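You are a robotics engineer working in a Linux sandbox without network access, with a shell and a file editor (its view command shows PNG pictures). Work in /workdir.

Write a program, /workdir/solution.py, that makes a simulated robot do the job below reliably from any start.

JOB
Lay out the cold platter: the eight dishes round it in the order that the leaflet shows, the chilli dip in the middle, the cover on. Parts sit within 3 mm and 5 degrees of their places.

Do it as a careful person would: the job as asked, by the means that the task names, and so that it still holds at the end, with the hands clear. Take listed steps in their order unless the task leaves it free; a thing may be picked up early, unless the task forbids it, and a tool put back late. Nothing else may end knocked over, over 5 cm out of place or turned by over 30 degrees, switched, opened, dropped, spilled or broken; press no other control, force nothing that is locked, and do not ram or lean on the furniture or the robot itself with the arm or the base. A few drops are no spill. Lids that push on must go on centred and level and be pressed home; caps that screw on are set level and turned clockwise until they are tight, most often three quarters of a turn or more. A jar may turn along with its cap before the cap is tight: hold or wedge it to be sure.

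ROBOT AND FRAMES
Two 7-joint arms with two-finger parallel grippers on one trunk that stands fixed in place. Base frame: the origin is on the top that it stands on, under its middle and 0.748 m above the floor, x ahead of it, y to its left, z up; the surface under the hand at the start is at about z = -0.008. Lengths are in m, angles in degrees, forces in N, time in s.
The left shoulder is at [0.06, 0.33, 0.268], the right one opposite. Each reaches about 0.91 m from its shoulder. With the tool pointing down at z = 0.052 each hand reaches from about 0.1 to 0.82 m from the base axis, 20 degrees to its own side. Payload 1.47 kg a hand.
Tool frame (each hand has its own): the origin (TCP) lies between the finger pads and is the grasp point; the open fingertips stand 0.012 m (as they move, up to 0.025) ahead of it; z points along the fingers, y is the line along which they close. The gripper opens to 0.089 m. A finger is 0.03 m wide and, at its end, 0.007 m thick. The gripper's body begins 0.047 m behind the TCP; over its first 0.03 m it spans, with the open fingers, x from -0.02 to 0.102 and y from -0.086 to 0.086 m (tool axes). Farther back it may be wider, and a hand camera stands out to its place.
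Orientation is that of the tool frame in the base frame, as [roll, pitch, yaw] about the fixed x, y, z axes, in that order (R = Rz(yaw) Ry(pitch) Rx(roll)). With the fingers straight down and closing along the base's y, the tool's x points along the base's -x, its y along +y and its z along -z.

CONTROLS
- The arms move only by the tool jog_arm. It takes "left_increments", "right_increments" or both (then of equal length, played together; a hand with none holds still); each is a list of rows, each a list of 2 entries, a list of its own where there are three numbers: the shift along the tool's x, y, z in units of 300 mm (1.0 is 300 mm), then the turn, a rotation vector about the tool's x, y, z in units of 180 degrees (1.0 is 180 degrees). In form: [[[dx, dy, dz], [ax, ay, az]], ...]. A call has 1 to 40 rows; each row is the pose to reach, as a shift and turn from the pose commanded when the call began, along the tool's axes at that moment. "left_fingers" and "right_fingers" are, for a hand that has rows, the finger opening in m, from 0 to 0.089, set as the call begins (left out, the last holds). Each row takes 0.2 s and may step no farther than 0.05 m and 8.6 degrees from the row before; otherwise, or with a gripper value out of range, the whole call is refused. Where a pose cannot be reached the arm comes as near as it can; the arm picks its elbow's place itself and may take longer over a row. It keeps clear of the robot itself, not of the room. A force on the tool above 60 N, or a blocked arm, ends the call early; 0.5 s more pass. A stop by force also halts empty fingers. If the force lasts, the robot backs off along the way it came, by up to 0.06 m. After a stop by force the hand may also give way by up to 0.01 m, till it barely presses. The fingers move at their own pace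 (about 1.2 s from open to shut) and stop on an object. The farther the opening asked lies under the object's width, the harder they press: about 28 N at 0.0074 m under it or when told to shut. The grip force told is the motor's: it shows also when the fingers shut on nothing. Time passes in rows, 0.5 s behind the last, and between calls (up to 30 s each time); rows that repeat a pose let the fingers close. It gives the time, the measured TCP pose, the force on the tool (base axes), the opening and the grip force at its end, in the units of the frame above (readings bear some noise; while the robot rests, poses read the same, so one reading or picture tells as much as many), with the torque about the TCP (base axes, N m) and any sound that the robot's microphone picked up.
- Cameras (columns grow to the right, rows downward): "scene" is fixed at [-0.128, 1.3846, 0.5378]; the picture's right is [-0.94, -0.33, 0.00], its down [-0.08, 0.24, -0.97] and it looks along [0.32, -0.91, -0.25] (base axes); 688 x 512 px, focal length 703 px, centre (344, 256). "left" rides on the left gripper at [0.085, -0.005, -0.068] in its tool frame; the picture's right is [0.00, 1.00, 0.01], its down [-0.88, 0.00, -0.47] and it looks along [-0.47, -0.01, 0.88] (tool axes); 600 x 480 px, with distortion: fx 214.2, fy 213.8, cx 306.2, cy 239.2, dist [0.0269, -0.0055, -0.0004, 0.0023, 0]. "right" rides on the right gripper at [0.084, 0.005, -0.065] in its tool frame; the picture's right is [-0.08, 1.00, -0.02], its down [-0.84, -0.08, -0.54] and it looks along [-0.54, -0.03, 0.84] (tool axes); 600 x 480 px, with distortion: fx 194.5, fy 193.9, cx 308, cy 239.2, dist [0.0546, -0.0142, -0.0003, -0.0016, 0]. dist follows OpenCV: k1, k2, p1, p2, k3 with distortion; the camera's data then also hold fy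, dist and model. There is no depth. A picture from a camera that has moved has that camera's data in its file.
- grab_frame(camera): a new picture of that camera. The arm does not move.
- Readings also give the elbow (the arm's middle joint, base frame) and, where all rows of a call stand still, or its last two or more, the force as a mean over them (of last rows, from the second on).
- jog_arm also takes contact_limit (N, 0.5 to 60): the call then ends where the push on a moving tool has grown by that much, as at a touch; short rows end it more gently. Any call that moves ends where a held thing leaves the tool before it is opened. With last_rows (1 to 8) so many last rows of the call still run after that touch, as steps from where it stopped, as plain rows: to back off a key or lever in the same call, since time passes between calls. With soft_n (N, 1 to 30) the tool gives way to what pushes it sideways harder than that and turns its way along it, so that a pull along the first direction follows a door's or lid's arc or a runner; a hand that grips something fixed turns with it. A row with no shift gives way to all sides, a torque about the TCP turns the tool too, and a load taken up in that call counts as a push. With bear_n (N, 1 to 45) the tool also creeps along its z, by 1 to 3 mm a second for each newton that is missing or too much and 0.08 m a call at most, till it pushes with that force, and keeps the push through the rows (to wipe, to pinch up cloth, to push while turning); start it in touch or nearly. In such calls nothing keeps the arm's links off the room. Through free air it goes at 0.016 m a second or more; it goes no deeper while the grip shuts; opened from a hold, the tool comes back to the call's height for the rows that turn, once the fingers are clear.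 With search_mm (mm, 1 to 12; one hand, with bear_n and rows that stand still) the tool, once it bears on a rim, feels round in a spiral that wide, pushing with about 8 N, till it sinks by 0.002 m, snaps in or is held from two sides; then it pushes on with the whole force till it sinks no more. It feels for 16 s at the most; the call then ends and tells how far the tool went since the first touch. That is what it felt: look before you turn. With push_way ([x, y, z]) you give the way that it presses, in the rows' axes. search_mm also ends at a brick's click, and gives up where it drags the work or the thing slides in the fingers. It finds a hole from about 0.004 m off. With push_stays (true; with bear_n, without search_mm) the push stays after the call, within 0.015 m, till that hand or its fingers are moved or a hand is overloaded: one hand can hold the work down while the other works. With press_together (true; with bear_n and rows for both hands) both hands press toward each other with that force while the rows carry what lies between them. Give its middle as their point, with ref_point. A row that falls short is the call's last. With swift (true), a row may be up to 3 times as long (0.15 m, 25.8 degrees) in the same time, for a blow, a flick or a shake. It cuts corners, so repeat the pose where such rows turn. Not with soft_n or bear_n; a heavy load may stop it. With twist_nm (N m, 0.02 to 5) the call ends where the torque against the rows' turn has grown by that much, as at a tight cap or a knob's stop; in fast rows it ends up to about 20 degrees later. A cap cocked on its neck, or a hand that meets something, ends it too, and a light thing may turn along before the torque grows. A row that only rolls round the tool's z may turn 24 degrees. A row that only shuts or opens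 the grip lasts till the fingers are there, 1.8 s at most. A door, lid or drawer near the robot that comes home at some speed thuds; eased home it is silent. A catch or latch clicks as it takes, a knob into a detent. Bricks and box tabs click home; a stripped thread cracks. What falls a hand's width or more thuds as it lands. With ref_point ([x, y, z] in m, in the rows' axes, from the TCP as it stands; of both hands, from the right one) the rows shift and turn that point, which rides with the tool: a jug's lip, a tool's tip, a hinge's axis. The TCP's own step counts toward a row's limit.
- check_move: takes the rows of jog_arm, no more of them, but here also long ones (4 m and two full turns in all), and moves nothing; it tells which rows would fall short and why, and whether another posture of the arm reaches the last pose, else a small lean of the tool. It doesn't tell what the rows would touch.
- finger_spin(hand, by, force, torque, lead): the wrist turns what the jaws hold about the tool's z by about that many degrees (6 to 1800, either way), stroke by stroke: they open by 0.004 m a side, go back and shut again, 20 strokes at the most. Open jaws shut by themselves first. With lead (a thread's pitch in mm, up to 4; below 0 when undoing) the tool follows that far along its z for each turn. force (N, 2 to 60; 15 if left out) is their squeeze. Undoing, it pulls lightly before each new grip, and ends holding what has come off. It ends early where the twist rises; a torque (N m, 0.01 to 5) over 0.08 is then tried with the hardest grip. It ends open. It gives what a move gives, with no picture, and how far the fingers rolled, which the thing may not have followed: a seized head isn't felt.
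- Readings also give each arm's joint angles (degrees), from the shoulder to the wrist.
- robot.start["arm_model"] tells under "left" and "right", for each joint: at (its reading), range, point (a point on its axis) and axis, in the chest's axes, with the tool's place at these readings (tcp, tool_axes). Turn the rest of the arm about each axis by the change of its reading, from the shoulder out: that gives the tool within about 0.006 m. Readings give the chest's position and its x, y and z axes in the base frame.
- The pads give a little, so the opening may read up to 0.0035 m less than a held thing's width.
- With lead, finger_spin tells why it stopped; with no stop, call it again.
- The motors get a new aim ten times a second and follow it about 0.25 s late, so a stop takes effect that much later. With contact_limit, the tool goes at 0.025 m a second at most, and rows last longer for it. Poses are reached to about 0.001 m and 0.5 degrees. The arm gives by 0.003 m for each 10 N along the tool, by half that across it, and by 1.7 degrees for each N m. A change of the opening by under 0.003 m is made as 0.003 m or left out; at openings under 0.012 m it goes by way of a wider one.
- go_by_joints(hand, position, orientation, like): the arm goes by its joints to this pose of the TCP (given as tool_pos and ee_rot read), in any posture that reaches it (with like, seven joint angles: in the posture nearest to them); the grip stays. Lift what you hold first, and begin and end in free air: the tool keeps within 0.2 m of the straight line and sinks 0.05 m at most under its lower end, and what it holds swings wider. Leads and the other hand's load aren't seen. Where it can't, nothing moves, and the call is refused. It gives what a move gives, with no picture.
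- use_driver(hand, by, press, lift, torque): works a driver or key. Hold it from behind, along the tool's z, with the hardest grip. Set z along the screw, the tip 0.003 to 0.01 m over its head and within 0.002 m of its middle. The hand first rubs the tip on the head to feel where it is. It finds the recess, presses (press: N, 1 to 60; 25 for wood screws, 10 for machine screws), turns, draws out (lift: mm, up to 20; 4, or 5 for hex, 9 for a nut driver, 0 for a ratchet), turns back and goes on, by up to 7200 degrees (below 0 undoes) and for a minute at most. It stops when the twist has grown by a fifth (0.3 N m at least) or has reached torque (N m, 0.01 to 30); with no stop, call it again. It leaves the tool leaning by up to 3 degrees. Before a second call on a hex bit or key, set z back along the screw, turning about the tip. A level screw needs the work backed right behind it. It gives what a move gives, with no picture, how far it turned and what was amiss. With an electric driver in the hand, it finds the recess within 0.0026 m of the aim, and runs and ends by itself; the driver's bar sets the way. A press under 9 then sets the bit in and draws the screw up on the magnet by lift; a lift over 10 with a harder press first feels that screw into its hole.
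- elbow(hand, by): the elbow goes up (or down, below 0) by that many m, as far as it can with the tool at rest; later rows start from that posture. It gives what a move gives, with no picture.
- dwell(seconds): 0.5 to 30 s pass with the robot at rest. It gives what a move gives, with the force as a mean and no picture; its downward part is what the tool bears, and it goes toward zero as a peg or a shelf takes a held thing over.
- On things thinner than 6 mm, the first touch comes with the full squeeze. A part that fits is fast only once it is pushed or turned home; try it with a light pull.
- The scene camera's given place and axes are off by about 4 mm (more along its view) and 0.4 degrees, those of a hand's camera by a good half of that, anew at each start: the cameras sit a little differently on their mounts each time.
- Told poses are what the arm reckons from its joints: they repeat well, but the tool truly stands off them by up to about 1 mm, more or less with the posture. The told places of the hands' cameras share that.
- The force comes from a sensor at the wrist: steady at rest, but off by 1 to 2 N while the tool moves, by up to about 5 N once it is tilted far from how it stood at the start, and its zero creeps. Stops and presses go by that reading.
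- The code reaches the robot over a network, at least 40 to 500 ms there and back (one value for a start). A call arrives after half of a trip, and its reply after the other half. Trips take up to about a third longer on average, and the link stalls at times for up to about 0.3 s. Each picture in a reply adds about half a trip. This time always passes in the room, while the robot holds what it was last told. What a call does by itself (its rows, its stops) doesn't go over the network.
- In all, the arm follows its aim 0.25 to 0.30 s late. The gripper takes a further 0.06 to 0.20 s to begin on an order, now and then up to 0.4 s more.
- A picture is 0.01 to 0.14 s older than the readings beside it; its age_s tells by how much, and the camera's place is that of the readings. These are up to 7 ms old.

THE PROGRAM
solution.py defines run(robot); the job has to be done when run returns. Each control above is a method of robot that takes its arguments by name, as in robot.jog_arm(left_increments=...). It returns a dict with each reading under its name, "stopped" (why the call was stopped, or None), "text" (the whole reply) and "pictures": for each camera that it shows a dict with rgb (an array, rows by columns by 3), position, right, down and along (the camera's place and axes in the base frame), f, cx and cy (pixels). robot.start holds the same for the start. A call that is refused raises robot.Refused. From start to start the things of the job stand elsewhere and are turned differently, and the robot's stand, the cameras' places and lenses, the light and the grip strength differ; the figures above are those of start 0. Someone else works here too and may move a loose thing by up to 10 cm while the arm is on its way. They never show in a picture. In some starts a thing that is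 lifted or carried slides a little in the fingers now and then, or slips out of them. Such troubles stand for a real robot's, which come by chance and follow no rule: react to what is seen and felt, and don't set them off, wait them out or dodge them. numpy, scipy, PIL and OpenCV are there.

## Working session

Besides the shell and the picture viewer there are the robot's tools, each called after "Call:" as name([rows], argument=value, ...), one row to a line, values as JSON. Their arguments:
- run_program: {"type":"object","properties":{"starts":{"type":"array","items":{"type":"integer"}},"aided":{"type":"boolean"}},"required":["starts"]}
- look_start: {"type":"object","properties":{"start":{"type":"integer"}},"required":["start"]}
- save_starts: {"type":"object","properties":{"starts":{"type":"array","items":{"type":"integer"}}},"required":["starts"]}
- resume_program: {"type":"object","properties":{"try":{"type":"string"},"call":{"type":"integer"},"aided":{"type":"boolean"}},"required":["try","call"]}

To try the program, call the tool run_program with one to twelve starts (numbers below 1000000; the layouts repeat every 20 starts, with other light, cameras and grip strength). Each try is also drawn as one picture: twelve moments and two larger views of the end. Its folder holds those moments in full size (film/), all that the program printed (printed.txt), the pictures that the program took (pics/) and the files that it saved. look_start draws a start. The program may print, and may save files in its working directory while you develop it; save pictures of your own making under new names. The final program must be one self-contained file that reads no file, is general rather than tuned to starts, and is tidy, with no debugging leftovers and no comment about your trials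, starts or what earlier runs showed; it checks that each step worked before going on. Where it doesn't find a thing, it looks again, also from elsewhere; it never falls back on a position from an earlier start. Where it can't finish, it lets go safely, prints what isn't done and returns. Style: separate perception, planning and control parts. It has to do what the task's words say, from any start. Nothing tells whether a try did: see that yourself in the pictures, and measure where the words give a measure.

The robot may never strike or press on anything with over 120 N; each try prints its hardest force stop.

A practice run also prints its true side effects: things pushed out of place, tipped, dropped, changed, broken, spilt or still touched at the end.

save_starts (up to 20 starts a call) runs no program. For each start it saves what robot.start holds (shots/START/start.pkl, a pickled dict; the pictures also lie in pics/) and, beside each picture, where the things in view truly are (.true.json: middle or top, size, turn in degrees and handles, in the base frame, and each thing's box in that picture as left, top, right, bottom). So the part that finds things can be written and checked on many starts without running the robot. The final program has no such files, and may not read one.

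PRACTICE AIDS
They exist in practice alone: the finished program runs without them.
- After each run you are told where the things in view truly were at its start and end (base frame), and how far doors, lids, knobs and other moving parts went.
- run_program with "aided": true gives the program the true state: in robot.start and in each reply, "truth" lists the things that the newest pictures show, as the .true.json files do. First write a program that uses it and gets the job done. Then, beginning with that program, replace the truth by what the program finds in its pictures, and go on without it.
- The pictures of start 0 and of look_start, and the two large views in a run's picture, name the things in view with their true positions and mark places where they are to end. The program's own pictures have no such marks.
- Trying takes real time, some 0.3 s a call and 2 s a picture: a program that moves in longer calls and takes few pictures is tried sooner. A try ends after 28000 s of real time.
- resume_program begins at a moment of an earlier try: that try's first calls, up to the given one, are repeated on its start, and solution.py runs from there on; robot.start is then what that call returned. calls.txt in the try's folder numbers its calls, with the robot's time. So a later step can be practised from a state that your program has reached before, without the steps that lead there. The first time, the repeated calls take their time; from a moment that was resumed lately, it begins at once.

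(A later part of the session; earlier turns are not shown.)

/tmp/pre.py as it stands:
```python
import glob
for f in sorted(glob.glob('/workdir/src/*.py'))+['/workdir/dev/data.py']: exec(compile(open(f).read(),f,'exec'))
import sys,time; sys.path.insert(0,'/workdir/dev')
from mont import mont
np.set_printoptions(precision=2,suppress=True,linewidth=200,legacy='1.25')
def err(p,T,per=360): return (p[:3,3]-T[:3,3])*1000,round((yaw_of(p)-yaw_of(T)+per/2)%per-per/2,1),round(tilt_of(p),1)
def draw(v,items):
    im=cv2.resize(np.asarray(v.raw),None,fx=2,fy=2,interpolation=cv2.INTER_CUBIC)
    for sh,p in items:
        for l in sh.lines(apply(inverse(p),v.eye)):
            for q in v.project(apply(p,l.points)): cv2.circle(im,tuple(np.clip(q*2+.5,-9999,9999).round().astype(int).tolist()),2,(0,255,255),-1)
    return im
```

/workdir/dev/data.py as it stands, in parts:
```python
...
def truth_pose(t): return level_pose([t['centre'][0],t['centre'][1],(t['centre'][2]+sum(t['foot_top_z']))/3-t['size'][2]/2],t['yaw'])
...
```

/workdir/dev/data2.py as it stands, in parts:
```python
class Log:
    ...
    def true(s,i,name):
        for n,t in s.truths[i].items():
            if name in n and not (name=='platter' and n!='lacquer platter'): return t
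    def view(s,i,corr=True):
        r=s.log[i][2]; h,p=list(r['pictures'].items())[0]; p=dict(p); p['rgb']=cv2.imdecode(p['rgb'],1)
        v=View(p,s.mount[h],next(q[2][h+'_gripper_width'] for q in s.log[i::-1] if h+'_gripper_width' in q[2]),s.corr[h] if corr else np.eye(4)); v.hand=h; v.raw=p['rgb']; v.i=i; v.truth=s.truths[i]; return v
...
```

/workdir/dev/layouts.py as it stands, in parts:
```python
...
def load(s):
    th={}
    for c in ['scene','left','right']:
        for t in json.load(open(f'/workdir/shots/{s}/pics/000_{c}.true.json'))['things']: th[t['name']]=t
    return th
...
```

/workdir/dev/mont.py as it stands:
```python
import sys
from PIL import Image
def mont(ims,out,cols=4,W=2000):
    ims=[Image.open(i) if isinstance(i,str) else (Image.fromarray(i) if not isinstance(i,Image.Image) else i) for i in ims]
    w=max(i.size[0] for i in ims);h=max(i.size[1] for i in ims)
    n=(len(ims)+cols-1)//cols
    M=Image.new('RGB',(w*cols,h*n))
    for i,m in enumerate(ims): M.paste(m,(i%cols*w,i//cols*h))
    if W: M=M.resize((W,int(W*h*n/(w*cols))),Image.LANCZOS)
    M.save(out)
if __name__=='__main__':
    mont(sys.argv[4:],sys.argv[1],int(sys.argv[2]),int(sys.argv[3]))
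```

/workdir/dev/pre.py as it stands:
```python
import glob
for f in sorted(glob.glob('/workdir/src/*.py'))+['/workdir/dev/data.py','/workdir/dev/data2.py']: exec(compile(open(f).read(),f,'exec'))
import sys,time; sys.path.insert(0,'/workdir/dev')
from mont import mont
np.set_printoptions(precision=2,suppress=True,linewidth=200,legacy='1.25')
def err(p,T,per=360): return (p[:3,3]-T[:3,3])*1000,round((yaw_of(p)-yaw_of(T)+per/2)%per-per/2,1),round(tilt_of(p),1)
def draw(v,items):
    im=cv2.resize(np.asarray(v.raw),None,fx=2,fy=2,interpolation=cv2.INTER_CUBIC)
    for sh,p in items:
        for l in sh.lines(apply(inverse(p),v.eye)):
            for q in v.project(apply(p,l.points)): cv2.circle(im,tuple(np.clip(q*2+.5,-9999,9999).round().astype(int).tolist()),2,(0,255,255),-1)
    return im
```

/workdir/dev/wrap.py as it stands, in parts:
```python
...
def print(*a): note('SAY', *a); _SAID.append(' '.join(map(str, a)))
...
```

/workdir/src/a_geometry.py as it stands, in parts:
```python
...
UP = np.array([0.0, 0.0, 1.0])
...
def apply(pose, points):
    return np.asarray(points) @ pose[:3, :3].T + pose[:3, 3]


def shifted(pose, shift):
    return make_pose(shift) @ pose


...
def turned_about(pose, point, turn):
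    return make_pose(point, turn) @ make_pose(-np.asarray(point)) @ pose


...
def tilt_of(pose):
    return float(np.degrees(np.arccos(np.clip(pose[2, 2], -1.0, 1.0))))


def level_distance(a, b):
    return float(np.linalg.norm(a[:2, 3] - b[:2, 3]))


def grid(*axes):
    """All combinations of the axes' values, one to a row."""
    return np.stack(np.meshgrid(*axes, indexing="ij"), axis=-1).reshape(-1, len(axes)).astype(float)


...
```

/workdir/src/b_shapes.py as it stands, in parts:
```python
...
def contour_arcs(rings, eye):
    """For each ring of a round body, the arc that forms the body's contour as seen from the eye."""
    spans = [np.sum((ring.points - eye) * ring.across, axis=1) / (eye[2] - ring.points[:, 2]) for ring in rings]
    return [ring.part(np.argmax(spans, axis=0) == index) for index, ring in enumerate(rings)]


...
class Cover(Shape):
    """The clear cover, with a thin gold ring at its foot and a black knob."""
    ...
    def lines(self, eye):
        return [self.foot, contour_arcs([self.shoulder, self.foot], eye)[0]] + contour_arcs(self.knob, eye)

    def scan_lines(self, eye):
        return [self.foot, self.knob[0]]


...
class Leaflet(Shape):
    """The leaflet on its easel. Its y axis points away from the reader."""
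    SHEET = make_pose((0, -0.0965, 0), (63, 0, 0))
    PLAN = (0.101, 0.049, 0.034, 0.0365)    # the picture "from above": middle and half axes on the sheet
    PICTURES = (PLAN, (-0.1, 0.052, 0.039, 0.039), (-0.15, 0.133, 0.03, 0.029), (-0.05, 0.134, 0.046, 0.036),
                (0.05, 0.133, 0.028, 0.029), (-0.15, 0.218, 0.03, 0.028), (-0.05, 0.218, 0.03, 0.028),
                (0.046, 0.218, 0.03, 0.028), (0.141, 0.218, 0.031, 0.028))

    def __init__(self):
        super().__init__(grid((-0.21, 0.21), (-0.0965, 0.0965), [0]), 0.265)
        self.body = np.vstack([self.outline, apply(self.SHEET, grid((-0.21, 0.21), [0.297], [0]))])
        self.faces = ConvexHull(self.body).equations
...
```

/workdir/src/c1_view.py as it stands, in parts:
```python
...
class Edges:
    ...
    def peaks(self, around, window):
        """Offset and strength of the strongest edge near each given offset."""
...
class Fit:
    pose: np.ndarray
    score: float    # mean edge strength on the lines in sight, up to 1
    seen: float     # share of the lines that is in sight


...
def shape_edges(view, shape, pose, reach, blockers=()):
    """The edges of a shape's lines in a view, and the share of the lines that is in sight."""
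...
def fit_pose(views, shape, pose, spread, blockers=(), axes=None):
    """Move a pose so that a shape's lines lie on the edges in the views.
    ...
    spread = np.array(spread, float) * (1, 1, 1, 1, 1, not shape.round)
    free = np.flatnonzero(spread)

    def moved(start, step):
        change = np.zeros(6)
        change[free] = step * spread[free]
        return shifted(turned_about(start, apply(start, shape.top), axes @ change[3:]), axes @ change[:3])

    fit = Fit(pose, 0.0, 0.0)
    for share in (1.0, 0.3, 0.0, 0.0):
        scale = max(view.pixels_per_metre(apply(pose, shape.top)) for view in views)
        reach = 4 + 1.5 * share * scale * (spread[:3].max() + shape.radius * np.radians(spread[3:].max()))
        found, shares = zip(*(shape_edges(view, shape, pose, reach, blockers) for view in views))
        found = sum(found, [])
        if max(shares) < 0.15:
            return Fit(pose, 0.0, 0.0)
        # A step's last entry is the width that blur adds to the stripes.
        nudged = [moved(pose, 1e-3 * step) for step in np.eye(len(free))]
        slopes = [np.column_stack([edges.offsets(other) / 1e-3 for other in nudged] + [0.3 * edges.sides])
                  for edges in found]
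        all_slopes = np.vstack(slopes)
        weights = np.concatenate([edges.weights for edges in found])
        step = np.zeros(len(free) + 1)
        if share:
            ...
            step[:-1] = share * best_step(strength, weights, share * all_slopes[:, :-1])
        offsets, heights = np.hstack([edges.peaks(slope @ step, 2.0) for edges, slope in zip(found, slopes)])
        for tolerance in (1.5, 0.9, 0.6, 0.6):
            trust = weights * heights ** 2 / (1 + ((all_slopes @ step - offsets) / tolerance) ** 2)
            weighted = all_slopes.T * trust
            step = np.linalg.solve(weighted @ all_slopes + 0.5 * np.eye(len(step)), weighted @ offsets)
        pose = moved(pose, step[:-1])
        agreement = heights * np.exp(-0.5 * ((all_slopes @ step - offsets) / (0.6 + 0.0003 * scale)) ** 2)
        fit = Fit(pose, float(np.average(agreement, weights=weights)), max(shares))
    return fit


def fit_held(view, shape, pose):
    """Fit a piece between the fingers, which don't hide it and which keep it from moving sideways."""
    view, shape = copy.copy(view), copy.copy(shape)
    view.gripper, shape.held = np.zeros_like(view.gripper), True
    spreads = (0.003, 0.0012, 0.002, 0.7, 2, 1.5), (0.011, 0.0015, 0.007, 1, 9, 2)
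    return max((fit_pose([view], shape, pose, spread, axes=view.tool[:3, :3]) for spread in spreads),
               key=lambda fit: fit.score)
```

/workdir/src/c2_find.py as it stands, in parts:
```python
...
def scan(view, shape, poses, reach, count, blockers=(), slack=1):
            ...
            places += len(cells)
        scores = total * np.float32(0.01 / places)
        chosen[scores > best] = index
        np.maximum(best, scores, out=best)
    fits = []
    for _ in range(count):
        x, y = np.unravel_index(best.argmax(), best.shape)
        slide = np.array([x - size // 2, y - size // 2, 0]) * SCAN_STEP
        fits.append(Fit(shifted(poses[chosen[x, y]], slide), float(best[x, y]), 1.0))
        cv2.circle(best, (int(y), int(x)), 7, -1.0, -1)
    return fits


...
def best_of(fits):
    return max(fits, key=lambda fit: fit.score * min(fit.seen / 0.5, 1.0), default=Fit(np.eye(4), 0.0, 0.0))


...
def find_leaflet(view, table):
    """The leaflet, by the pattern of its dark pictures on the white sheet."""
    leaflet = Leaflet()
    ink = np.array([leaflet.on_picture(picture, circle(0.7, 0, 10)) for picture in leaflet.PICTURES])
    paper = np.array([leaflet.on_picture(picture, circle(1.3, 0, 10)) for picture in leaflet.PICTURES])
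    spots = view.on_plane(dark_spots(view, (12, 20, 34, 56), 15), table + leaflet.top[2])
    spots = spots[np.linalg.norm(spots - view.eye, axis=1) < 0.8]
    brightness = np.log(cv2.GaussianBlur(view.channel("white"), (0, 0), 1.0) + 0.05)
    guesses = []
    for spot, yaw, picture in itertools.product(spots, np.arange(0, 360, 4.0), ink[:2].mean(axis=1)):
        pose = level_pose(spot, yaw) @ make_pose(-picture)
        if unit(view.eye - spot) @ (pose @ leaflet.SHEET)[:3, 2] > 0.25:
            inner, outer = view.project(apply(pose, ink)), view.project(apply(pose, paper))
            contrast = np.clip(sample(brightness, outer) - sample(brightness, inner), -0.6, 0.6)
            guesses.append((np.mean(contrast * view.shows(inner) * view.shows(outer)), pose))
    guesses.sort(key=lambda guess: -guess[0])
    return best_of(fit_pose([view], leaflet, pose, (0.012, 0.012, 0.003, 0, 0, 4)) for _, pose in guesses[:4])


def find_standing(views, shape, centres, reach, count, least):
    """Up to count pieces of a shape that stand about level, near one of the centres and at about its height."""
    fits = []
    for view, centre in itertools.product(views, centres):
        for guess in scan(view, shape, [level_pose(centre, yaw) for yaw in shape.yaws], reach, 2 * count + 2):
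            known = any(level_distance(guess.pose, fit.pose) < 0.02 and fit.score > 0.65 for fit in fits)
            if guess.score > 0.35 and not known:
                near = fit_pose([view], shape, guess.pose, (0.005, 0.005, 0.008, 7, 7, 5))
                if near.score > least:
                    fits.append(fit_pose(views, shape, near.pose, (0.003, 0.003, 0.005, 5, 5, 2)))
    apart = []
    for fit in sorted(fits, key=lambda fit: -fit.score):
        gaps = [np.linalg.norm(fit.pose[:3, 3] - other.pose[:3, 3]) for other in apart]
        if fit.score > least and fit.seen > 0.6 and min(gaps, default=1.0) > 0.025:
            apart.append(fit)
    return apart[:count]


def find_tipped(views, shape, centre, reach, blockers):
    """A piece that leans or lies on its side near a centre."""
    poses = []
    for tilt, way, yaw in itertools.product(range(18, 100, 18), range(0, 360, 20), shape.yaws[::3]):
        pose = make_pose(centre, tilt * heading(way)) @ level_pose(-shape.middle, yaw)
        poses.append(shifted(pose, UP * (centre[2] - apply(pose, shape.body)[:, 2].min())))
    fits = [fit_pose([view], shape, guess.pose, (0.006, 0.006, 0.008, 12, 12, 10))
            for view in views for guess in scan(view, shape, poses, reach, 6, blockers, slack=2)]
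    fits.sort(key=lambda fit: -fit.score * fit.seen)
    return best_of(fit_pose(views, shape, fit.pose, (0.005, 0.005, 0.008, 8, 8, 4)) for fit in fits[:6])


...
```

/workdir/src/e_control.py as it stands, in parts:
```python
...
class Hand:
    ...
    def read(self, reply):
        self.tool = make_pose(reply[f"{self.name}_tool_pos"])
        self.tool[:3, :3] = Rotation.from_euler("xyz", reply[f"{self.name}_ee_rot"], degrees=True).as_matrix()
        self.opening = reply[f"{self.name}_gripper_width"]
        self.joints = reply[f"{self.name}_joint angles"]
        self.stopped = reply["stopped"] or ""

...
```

View /tmp/m.png

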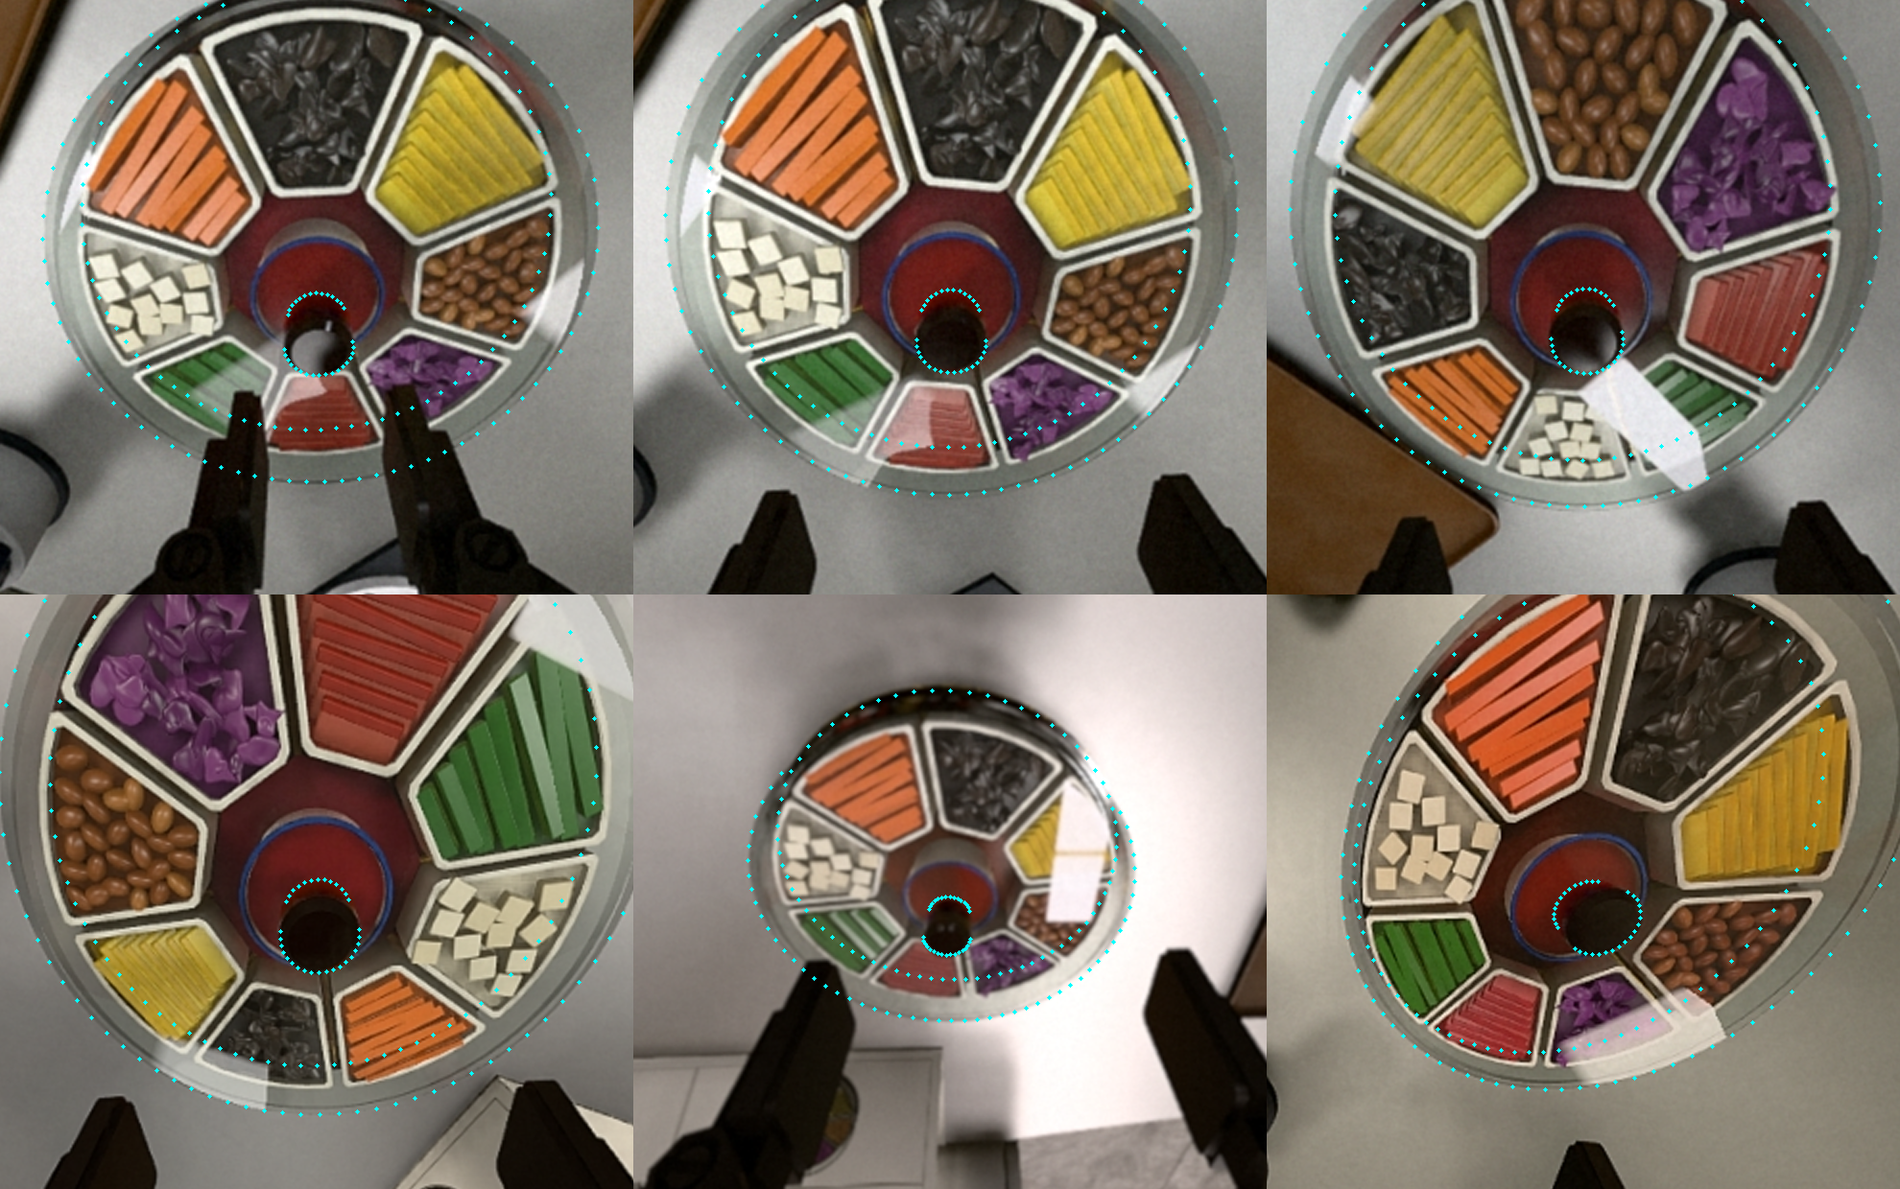

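```bash
cd /workdir && cat > /tmp/t4.py <<'EOF'
exec(open('/workdir/dev/pre.py').read())
class Cover2(Cover):
    def lines(s,eye): return [contour_arcs([s.shoulder, s.foot], eye)[0]] + contour_arcs(s.knob, eye)
class Cover3(Cover):
    def lines(s,eye): return contour_arcs([s.shoulder, s.foot], eye) + contour_arcs(s.knob, eye)
for s in (7,100,101,102,103,104,105):
    L=Log(s); res={}
    for i in L.frames:
        t=next((t for t in L.log[i][2]['truth'] if 'cover' in t['name']),None)
        if not t or t['tilt']>1: continue
        v=L.view(i); P=truth_pose(t); 
        if np.linalg.norm((P[:3,3]-v.eye)[:2])>.25: continue
        kind='seated' if level_distance(P,truth_pose(L.true(i,'platter')))<.02 else 'loose'
        if P[2,3]>L.table+.02: kind='held'
        for C in (Cover,Cover2,Cover3):
            f=fit_pose([v],C(L.scale),P,(.004,.004,.004,3,3,2))
            if f.seen>.6: res.setdefault((kind,C.__name__),[]).append([f.score,np.hypot(*(apply(f.pose,UP*.06)-apply(P,UP*.06))[:2])*1000,abs(f.pose-P)[2,3]*1000,tilt_of(f.pose)])
    for k,a in sorted(res.items()):
        a=np.array(a); print(s,k,len(a),'score min/med',a[:,0].min().round(2),np.median(a[:,0]).round(2),'err med',np.median(a[:,1:],0),'max',a[:,1:].max(0))
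EOF
python3 /tmp/t4.py
```

```text
7 ('held', 'Cover') 1 score min/med 0.56 0.56 err med [1.17 0.28 0.2 ] max [1.17 0.28 0.2 ]
7 ('held', 'Cover2') 1 score min/med 0.58 0.58 err med [1.78 0.29 0.71] max [1.78 0.29 0.71]
7 ('held', 'Cover3') 1 score min/med 0.58 0.58 err med [1.78 0.29 0.71] max [1.78 0.29 0.71]
7 ('loose', 'Cover') 7 score min/med 0.44 0.6 err med [0.58 0.17 0.19] max [2.67 1.73 0.51]
7 ('loose', 'Cover2') 7 score min/med 0.55 0.63 err med [0.74 0.78 0.43] max [1.86 2.27 1.51]
7 ('loose', 'Cover3') 8 score min/med 0.47 0.63 err med [0.9  0.43 0.44] max [1.86 0.68 1.47]
7 ('seated', 'Cover') 3 score min/med 0.36 0.38 err med [0.68 0.19 0.95] max [0.93 0.28 1.16]
7 ('seated', 'Cover2') 3 score min/med 0.49 0.54 err med [1.03 0.24 0.77] max [1.13 0.4  1.88]
7 ('seated', 'Cover3') 3 score min/med 0.49 0.54 err med [1.03 0.24 0.77] max [1.13 0.4  1.88]
100 ('held', 'Cover') 1 score min/med 0.59 0.59 err med [1.01 0.54 0.38] max [1.01 0.54 0.38]
100 ('held', 'Cover2') 1 score min/med 0.55 0.55 err med [0.23 0.21 0.86] max [0.23 0.21 0.86]
100 ('held', 'Cover3') 1 score min/med 0.55 0.55 err med [0.23 0.21 0.86] max [0.23 0.21 0.86]
100 ('loose', 'Cover') 5 score min/med 0.61 0.7 err med [0.86 1.13 0.09] max [1.62 1.37 0.41]
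100 ('loose', 'Cover2') 4 score min/med 0.67 0.71 err med [0.61 0.55 0.4 ] max [1.56 0.96 1.07]
100 ('loose', 'Cover3') 6 score min/med 0.66 0.71 err med [0.61 0.58 0.73] max [1.56 1.17 1.35]
100 ('seated', 'Cover') 3 score min/med 0.4 0.41 err med [0.54 0.79 0.1 ] max [0.67 0.79 0.26]
100 ('seated', 'Cover2') 3 score min/med 0.55 0.56 err med [0.65 0.83 0.2 ] max [0.68 0.86 0.21]
100 ('seated', 'Cover3') 3 score min/med 0.55 0.56 err med [0.65 0.83 0.2 ] max [0.68 0.86 0.21]
101 ('held', 'Cover') 1 score min/med 0.53 0.53 err med [1.12 0.3  0.9 ] max [1.12 0.3  0.9 ]
101 ('held', 'Cover2') 1 score min/med 0.53 0.53 err med [1.22 0.66 1.36] max [1.22 0.66 1.36]
101 ('held', 'Cover3') 1 score min/med 0.53 0.53 err med [1.22 0.66 1.36] max [1.22 0.66 1.36]
101 ('loose', 'Cover') 5 score min/med 0.59 0.67 err med [0.57 1.61 0.1 ] max [1.11 3.55 0.3 ]
101 ('loose', 'Cover2') 5 score min/med 0.68 0.74 err med [0.86 0.59 0.48] max [1.4  2.21 3.95]
101 ('loose', 'Cover3') 5 score min/med 0.57 0.67 err med [0.38 1.05 0.39] max [0.88 3.52 0.75]
101 ('seated', 'Cover') 9 score min/med 0.4 0.45 err med [0.91 0.61 0.72] max [3.   2.35 4.83]
101 ('seated', 'Cover2') 9 score min/med 0.53 0.61 err med [0.76 0.64 0.31] max [1.99 1.02 1.12]
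101 ('seated', 'Cover3') 9 score min/med 0.55 0.6 err med [0.76 0.64 0.2 ] max [2.64 1.34 0.84]
102 ('loose', 'Cover') 30 score min/med 0.53 0.59 err med [0.5  0.26 0.2 ] max [2.9  2.67 0.56]
102 ('loose', 'Cover2') 29 score min/med 0.61 0.71 err med [0.41 0.56 0.41] max [1.52 0.93 0.86]
102 ('loose', 'Cover3') 30 score min/med 0.52 0.71 err med [0.44 0.58 0.42] max [3.48 3.91 1.34]
103 ('held', 'Cover') 1 score min/med 0.53 0.53 err med [1.41 0.63 0.39] max [1.41 0.63 0.39]
103 ('held', 'Cover2') 1 score min/med 0.55 0.55 err med [2.16 0.21 1.57] max [2.16 0.21 1.57]
103 ('held', 'Cover3') 1 score min/med 0.55 0.55 err med [2.16 0.21 1.57] max [2.16 0.21 1.57]
103 ('loose', 'Cover') 9 score min/med 0.54 0.63 err med [0.51 0.21 0.32] max [1.39 3.07 0.43]
103 ('loose', 'Cover2') 9 score min/med 0.6 0.68 err med [1.16 1.   0.41] max [2.34 3.36 0.86]
103 ('loose', 'Cover3') 9 score min/med 0.53 0.59 err med [0.63 0.38 0.39] max [1.62 2.71 0.76]
103 ('seated', 'Cover') 9 score min/med 0.38 0.41 err med [0.99 0.36 0.72] max [1.66 1.01 2.02]
103 ('seated', 'Cover2') 9 score min/med 0.54 0.59 err med [0.7  0.13 0.22] max [1.72 0.33 0.44]
103 ('seated', 'Cover3') 9 score min/med 0.54 0.59 err med [0.7  0.13 0.22] max [1.72 0.33 0.44]
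104 ('loose', 'Cover') 9 score min/med 0.54 0.66 err med [0.82 0.09 0.11] max [0.99 1.66 0.76]
104 ('loose', 'Cover2') 9 score min/med 0.72 0.77 err med [0.93 0.64 0.22] max [1.15 1.59 0.47]
104 ('loose', 'Cover3') 9 score min/med 0.72 0.77 err med [0.93 0.64 0.22] max [1.15 1.59 0.47]
105 ('held', 'Cover') 1 score min/med 0.59 0.59 err med [0.25 0.21 0.38] max [0.25 0.21 0.38]
105 ('held', 'Cover2') 1 score min/med 0.6 0.6 err med [1.61 0.89 0.94] max [1.61 0.89 0.94]
105 ('held', 'Cover3') 1 score min/med 0.6 0.6 err med [1.61 0.89 0.94] max [1.61 0.89 0.94]
105 ('loose', 'Cover') 3 score min/med 0.7 0.72 err med [1.74 0.11 0.22] max [2.41 0.39 0.42]
105 ('loose', 'Cover2') 4 score min/med 0.62 0.74 err med [1.77 1.07 0.3 ] max [2.42 2.44 2.53]
105 ('loose', 'Cover3') 4 score min/med 0.62 0.74 err med [1.77 1.07 0.3 ] max [2.42 2.44 2.53]
105 ('seated', 'Cover') 7 score min/med 0.31 0.4 err med [1.26 0.36 0.64] max [2.32 3.56 1.88]
105 ('seated', 'Cover2') 7 score min/med 0.52 0.62 err med [1.23 0.49 0.48] max [1.44 1.26 2.08]
105 ('seated', 'Cover3') 7 score min/med 0.52 0.62 err med [1.23 0.51 0.48] max [1.48 1.47 1.72]
```

```bash
cd /workdir && cat > /tmp/t5.py <<'EOF'
import pickle,glob,json,numpy as np
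for s in list(range(20))+[25,45,500005]:
    st=pickle.load(open(f'shots/{s}/start.pkl','rb')); T={}
    for f in glob.glob(f'shots/{s}/pics/*.true.json'):
        j=json.load(open(f)); j=j if isinstance(j,list) else j['things']
        T.update({t['name']:t for t in j})
    g=lambda n:(T[n]['centre'][:2],T[n]['yaw']) if n in T else None
    print(s,st['right_tool_pos'][:2],st['left_tool_pos'][:2],g('lacquer platter'),g('platter cover'),g('cold platter leaflet'),g('roast pork dish'))
EOF
python3 /tmp/t5.py
```

```text
0 [0.2354, -0.6897] [0.4627, 0.0026] ([0.315, -0.247], -90.0) ([0.243, -0.542], -153.0) ([0.52, -0.56], -99.0) ([0.362, 0.14], 78.0)
1 [0.4628, 0.0079] [0.4234, 0.3776] ([0.346, -0.018], -106.0) ([0.274, -0.303], -47.0) ([0.583, -0.313], -92.0) ([0.496, 0.281], 114.0)
2 [0.4198, -0.1939] [0.4517, 0.2435] ([0.344, -0.104], 152.0) ([0.392, -0.476], -30.0) ([0.654, -0.396], -89.0) ([0.441, 0.34], -108.0)
3 [0.4617, -0.0333] [0.3933, 0.3256] ([0.271, -0.062], -91.0) ([0.291, -0.34], -95.0) ([0.579, -0.36], -88.0) ([0.224, 0.14], -156.0)
4 [0.3711, -0.1247] [0.4451, 0.2858] ([0.371, -0.09], -99.0) ([0.27, -0.428], -127.0) ([0.581, -0.357], -103.0) ([0.476, 0.144], 113.0)
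5 [0.456, -0.0789] [0.4899, 0.4346] ([0.245, -0.08], 24.0) ([0.256, -0.417], -170.0) ([0.525, -0.333], -96.0) None
6 [0.3768, -0.107] [0.4552, 0.2781] ([0.379, -0.168], 1.0) ([0.421, -0.511], -45.0) ([0.631, -0.171], -78.0) ([0.385, 0.253], -4.0)
7 [0.3807, -0.0922] [0.4676, 0.3671] ([0.3, -0.055], -137.0) ([0.287, -0.377], -93.0) ([0.614, -0.278], -95.0) ([0.31, 0.282], -148.0)
8 [0.417, -0.2002] [0.3819, 0.0866] ([0.362, -0.182], 68.0) ([0.393, -0.515], 107.0) ([0.67, -0.349], -77.0) ([0.221, 0.037], -48.0)
9 [0.4409, -0.1403] [0.4353, 0.1577] ([0.331, -0.172], 18.0) ([0.232, -0.448], 77.0) ([0.564, -0.424], -97.0) ([0.275, 0.068], -92.0)
10 [0.3833, -0.082] [0.4757, 0.2434] ([0.31, -0.1], 2.0) ([0.298, -0.424], -114.0) ([0.57, -0.413], -88.0) ([0.277, 0.354], 57.0)
11 [0.4609, -0.0315] [0.4314, 0.479] ([0.327, 0.004], -87.0) ([0.332, -0.304], -47.0) ([0.613, -0.105], -81.0) ([0.243, 0.206], -71.0)
12 [0.3586, -0.4757] [0.4604, -0.048] ([0.305, -0.284], -71.0) ([0.209, -0.622], -147.0) ([0.552, -0.521], -98.0) ([0.455, 0.125], -118.0)
13 [0.437, -0.1516] [0.4256, 0.1829] ([0.371, -0.123], -124.0) ([0.342, -0.47], 172.0) ([0.662, -0.275], -81.0) ([0.408, 0.288], 92.0)
14 [0.4597, -0.0551] [0.4461, 0.4466] ([0.309, -0.053], 50.0) ([0.286, -0.376], 170.0) ([0.566, -0.316], -102.0) ([0.299, 0.417], -143.0)
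15 [0.3846, -0.0733] [0.3142, 0.6397] ([0.34, -0.081], -147.0) ([0.326, -0.423], 82.0) None ([0.261, 0.338], -110.0)
16 [0.4485, -0.2657] [0.3831, 0.0834] ([0.332, -0.229], -120.0) ([0.23, -0.555], -65.0) ([0.604, -0.399], -93.0) ([0.274, 0.148], -103.0)
17 [0.3752, -0.1125] [0.415, 0.2939] ([0.32, -0.052], 2.0) ([0.283, -0.403], 68.0) ([0.588, -0.38], -92.0) ([0.314, 0.251], 163.0)
18 [0.3824, -0.2607] [0.4405, 0.1423] ([0.372, -0.18], 157.0) ([0.549, -0.511], 111.0) ([0.736, -0.189], -58.0) ([0.26, 0.04], -115.0)
19 [0.4402, -0.142] [0.4613, 0.3245] ([0.36, -0.068], -129.0) ([0.259, -0.416], 82.0) ([0.592, -0.36], -98.0) ([0.507, 0.138], 66.0)
25 [0.4898, -0.0162] [0.4836, 0.4296] ([0.245, -0.08], 24.0) ([0.255, -0.417], -170.0) ([0.525, -0.333], -96.0) ([0.195, 0.199], -70.0)
45 [0.3849, -0.071] [0.402, 0.3527] ([0.245, -0.08], 24.0) ([0.255, -0.417], -170.0) ([0.525, -0.333], -96.0) ([0.195, 0.199], -70.0)
500005 [0.3821, -0.0872] [0.4303, 0.339] ([0.245, -0.08], 24.0) ([0.255, -0.417], -170.0) ([0.525, -0.333], -96.0) ([0.195, 0.199], -70.0)
```

```bash
cd /workdir && cp -r src /tmp/src_v1 && cat > dev/ed.py <<'EOF'
def edit(path, *pairs):
    s = open('/workdir/' + path).read()
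    for a, b in zip(pairs[::2], pairs[1::2]):
        assert s.count(a) == 1, (path, s.count(a), a)
        s = s.replace(a, b)
    open('/workdir/' + path, 'w').write(s)
def between(path, a, b, new):
    s = open('/workdir/' + path).read()
    i = s.index(a); j = s.index(b, i) if b else len(s)
    open('/workdir/' + path, 'w').write(s[:i] + new + s[j:])
EOF
cat > /tmp/e1.py <<'EOF'
exec(open('/workdir/dev/ed.py').read())
edit('src/b_shapes.py',
"""        return [self.foot, contour_arcs([self.shoulder, self.foot], eye)[0]] + contour_arcs(self.knob, eye)
""","""        shoulder, foot = contour_arcs([self.shoulder, self.foot], eye)
        return [shoulder, self.foot if self.held else foot] + contour_arcs(self.knob, eye)
""",
"return [self.foot, self.knob[0]]","return contour_arcs([self.shoulder, self.foot], eye) + [self.knob[0]]",
'''    """The leaflet on its easel. Its y axis points away from the reader."""
''','''    """The leaflet on its easel. Its y axis points away from the reader."""
    yaws = np.arange(0, 360, 4.0)
''')
edit('src/c1_view.py',
"""    score: float    # mean edge strength on the lines in sight, up to 1
    seen: float     # share of the lines that is in sight
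""","""    score: float = 0.0      # mean edge strength on the lines in sight, up to 1
    shares: tuple = (0.0,)  # of the lines, that each view has in sight

    def good_views(self):
        return sum(share > 0.6 for share in self.shares)
""",
"""    fit = Fit(pose, 0.0, 0.0)
""","""    fit = Fit(pose)
""",
"return Fit(pose, 0.0, 0.0)","return Fit(pose)",
"weights=weights)), max(shares))","weights=weights)), shares)")
between('src/c1_view.py',"    spreads = (0.003, 0.0012",None,'''    axes = view.tool[:3, :3]
    fits = [fit_pose([view], shape, pose, (0.003, 0.0012, 0.002, 0.7, 2, 1.5), axes=axes)]
    for aside, pitch in grid((-0.007, 0, 0.007), (-7, 0, 7)):
        slid = shifted(turned_about(pose, apply(pose, shape.top), pitch * axes[:, 1]), axes @ (aside, 0, 0.003))
        fits.append(fit_pose([view], shape, slid, (0.005, 0.0015, 0.005, 1, 5, 2), axes=axes))
    return max(fits, key=lambda fit: fit.score + 0.01 * (fit is fits[0]))


''')
edit('src/c2_find.py',
"float(best[x, y]), 1.0))","float(best[x, y])))",
"fit.score * min(fit.seen / 0.5, 1.0), default=Fit(np.eye(4), 0.0, 0.0))","fit.score * min(max(fit.shares) / 0.5, 1.0), default=Fit(np.eye(4)))",
"np.arange(0, 360, 4.0), ink","leaflet.yaws, ink",
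"if fit.score > least and fit.seen > 0.6 and min","if fit.score > least and fit.good_views() >= min(len(views), 2) and min",
"-fit.score * fit.seen)","-fit.score * fit.shares[0])")
EOF
python3 /tmp/e1.py
cat > /tmp/t6.py <<'EOF'
exec(open('/workdir/dev/pre.py').read())
class CB(Cover):
    def scan_lines(s,eye): return [s.foot,s.shoulder,s.knob[0]]
class CC(Cover):
    def scan_lines(s,eye): return [s.shoulder,s.knob[0]]
for s in (7,100,101,102,103,104,105):
    L=Log(s); R={}
    for i in sorted(set(L.frames[:14]+L.frames[14::4]+L.frames[-4:])):
        v=L.view(i); t=L.true(i,'cover') or L.true(-1,'cover'); P=truth_pose(t)
        below=v.tool[:3,3]*(1,1,0)+UP*L.table
        if P[2,3]>L.table+.02: continue
        kind='seat' if level_distance(P,truth_pose(L.true(i,'platter')))<.02 else 'loose'
        inr=np.abs(P[:2,3]-below[:2]).max()<.22 and shape_edges(v,Cover(L.scale),P,4)[1]>.6
        for C in (Cover,CB,CC):
            f=find_standing([v],C(L.scale),[below],.22,1,.25); r=R.setdefault(C.__name__,{'miss':[],'ok':[],'false':[0]})
            if f and level_distance(f[0].pose,P)<.012: r['ok'].append(f[0].score)
            else:
                if f: r['false'].append(f[0].score)
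                if inr: r['miss'].append((i,kind))
    for k,r in R.items(): print(s,k,len(r['ok']),np.sort(r['ok'])[:3],'false',np.sort(r['false'])[-3:],r['miss'])
    sc=[]
    for i in L.frames[:16]:
        v=L.view(i); f=find_leaflet(v,L.table); t=L.true(-1,'leaflet'); sc.append(f'{f.score:.2f}'+('+' if np.hypot(*(f.pose[:2,3]-t['centre'][:2]))<.015 else '-'))
    print('   leaflet',*sc)
EOF
python3 /tmp/t6.py
```

```text
7 Cover 6 [0.37 0.38 0.4 ] false [0.29 0.31 0.51] []
7 CB 5 [0.38 0.39 0.5 ] false [0.   0.29 0.51] [(38, 'loose')]
7 CC 6 [0.37 0.38 0.4 ] false [0.29 0.31 0.51] []
   leaflet 0.16- 0.42+ 0.15- 0.13- 0.14- 0.13- 0.42+ 0.15- 0.16- 0.15- 0.51+ 0.20- 0.48+ 0.45+ 0.16- 0.15-
100 Cover 4 [0.51 0.53 0.71] false [0.35 0.35 0.64] [(312, 'seat')]
100 CB 5 [0.39 0.51 0.53] false [0.38 0.4  0.64] []
100 CC 4 [0.51 0.53 0.71] false [0.35 0.35 0.64] [(312, 'seat')]
   leaflet 0.25- 0.53+ 0.23- 0.20- 0.15- 0.18- 0.44+ 0.21- 0.13- 0.12- 0.52+ 0.51+ 0.50+ 0.20- 0.16- 0.21-
101 Cover 6 [0.52 0.56 0.61] false [0.33 0.35 0.47] [(280, 'seat')]
101 CB 5 [0.52 0.56 0.61] false [0.47 0.59 0.6 ] [(14, 'loose'), (280, 'seat')]
101 CC 6 [0.52 0.56 0.61] false [0.33 0.35 0.47] [(280, 'seat')]
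   leaflet 0.17- 0.52+ 0.15- 0.15- 0.14- 0.16- 0.15- 0.26- 0.19- 0.15- 0.14- 0.21- 0.21- 0.19- 0.51+ 0.51+
102 Cover 14 [0.52 0.54 0.68] false [0.   0.29] [(73, 'loose')]
102 CB 14 [0.52 0.54 0.68] false [0.   0.52 0.55] [(73, 'loose')]
102 CC 15 [0.44 0.52 0.54] false [0.   0.62] []
   leaflet 0.32- 0.43+ 0.11- 0.14- 0.15- 0.15- 0.37- 0.12- 0.12- 0.12- 0.14- 0.22- 0.47+ 0.44+ 0.42+ 0.42+
103 Cover 11 [0.35 0.51 0.51] false [0.29 0.33 0.34] []
103 CB 10 [0.39 0.39 0.51] false [0.33 0.55 0.59] []
103 CC 11 [0.35 0.51 0.51] false [0.29 0.33 0.34] []
   leaflet 0.14- 0.48+ 0.20- 0.18- 0.19- 0.20- 0.26- 0.23- 0.24- 0.25- 0.20- 0.19- 0.49+ 0.48+ 0.45+ 0.14-
104 Cover 4 [0.54 0.77 0.77] false [0.25 0.25 0.48] []
104 CB 3 [0.77 0.77 0.78] false [0.   0.48] [(40, 'loose')]
104 CC 4 [0.54 0.77 0.77] false [0.25 0.25 0.48] []
   leaflet 0.27- 0.44+ 0.16- 0.17- 0.16- 0.20- 0.45+ 0.19- 0.18- 0.30- 0.26- 0.22- 0.46+ 0.45+ 0.45+ 0.26-
105 Cover 8 [0.51 0.54 0.58] false [0.37 0.4  0.42] []
105 CB 8 [0.45 0.51 0.58] false [0.   0.53 0.6 ] []
105 CC 8 [0.51 0.54 0.58] false [0.37 0.4  0.42] []
   leaflet 0.14- 0.51+ 0.20- 0.17- 0.18- 0.20- 0.50+ 0.19- 0.19- 0.20- 0.22- 0.23- 0.50+ 0.50+ 0.51+ 0.16-
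```

```bash
cd /workdir && cat > /tmp/t7.py <<'EOF'
exec(open('/workdir/dev/pre.py').read())
class CB(Cover):
    def scan_lines(s,eye): return [s.foot,s.shoulder,s.knob[0]]
ims=[]
for s in (7,100,101,103,104,105):
    L=Log(s); R={}
    for i in sorted(set(L.frames[:14]+L.frames[14::4]+L.frames[-4:])):
        v=L.view(i); t=L.true(i,'cover') or L.true(-1,'cover'); P=truth_pose(t)
        below=v.tool[:3,3]*(1,1,0)+UP*L.table
        if P[2,3]>L.table+.02: continue
        C=CB(L.scale); f=find_standing([v],C,[below],.22,1,.45)
        if f and level_distance(f[0].pose,P)>.012:
            es,_=shape_edges(v,C,f[0].pose,4)
            print(s,i,round(f[0].score,2),f[0].shares,'to cover',err(f[0].pose,P),'to platter',err(f[0].pose,truth_pose(L.true(i,'platter')))[0],[ (len(e.points),round(float(e.peaks(0,1)[1].mean()),2)) for e in es])
for s,i in ((104,34),(102,35),(102,4)):
    L=Log(s); v=L.view(i); f=find_leaflet(v,L.table); ims.append(draw(v,[(Leaflet(),f.pose)]))
    es,_=shape_edges(v,Leaflet(),f.pose,4); print([ (len(e.points),round(float(e.peaks(0,1)[1].mean()),2)) for e in es])
mont(ims[:2],'/tmp/m.png',2,2000)
EOF
python3 /tmp/t7.py
```

```text
100 35 0.64 (1.0,) to cover (array([ 72.5 , 298.68, -23.33]), 153.0, 0.4) to platter [  0.5    3.68 -23.  ] [(72, 0.93), (19, 0.01), (13, 0.03)]
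101 280 0.47 (0.9516129032258065,) to cover (array([ 12.12,  -1.62, -10.04]), 33.0, 2.4) to platter [12.12 -0.62 -2.54] [(46, 0.55), (40, 0.58), (17, 0.73), (15, 0.46)]
104 4 0.48 (1.0,) to cover (array([ 98.31, 335.38, -22.28]), 127.0, 8.3) to platter [ -2.69  -2.62 -22.45] [(54, 0.88), (36, 0.46), (18, 0.33), (14, 0.0)]
105 18 0.6 (1.0,) to cover (array([-12.38, 336.8 , -24.39]), 170.0, 0.8) to platter [ -2.38  -0.2  -24.56] [(72, 0.89), (19, 0.05), (13, 0.04)]
[(48, 0.39), (12, 0.44), (12, 0.62), (8, 0.34), (9, 0.33), (58, 0.66), (28, 0.42)]
[(48, 0.84), (12, 0.54), (12, 0.7), (12, 0.18), (7, 0.6), (2, 0.0), (60, 0.52), (24, 0.63)]
[(48, 0.8), (10, 0.66), (12, 0.54), (12, 0.51), (12, 0.55), (5, 0.83), (12, 0.42), (58, 0.31), (36, 0.61)]
```

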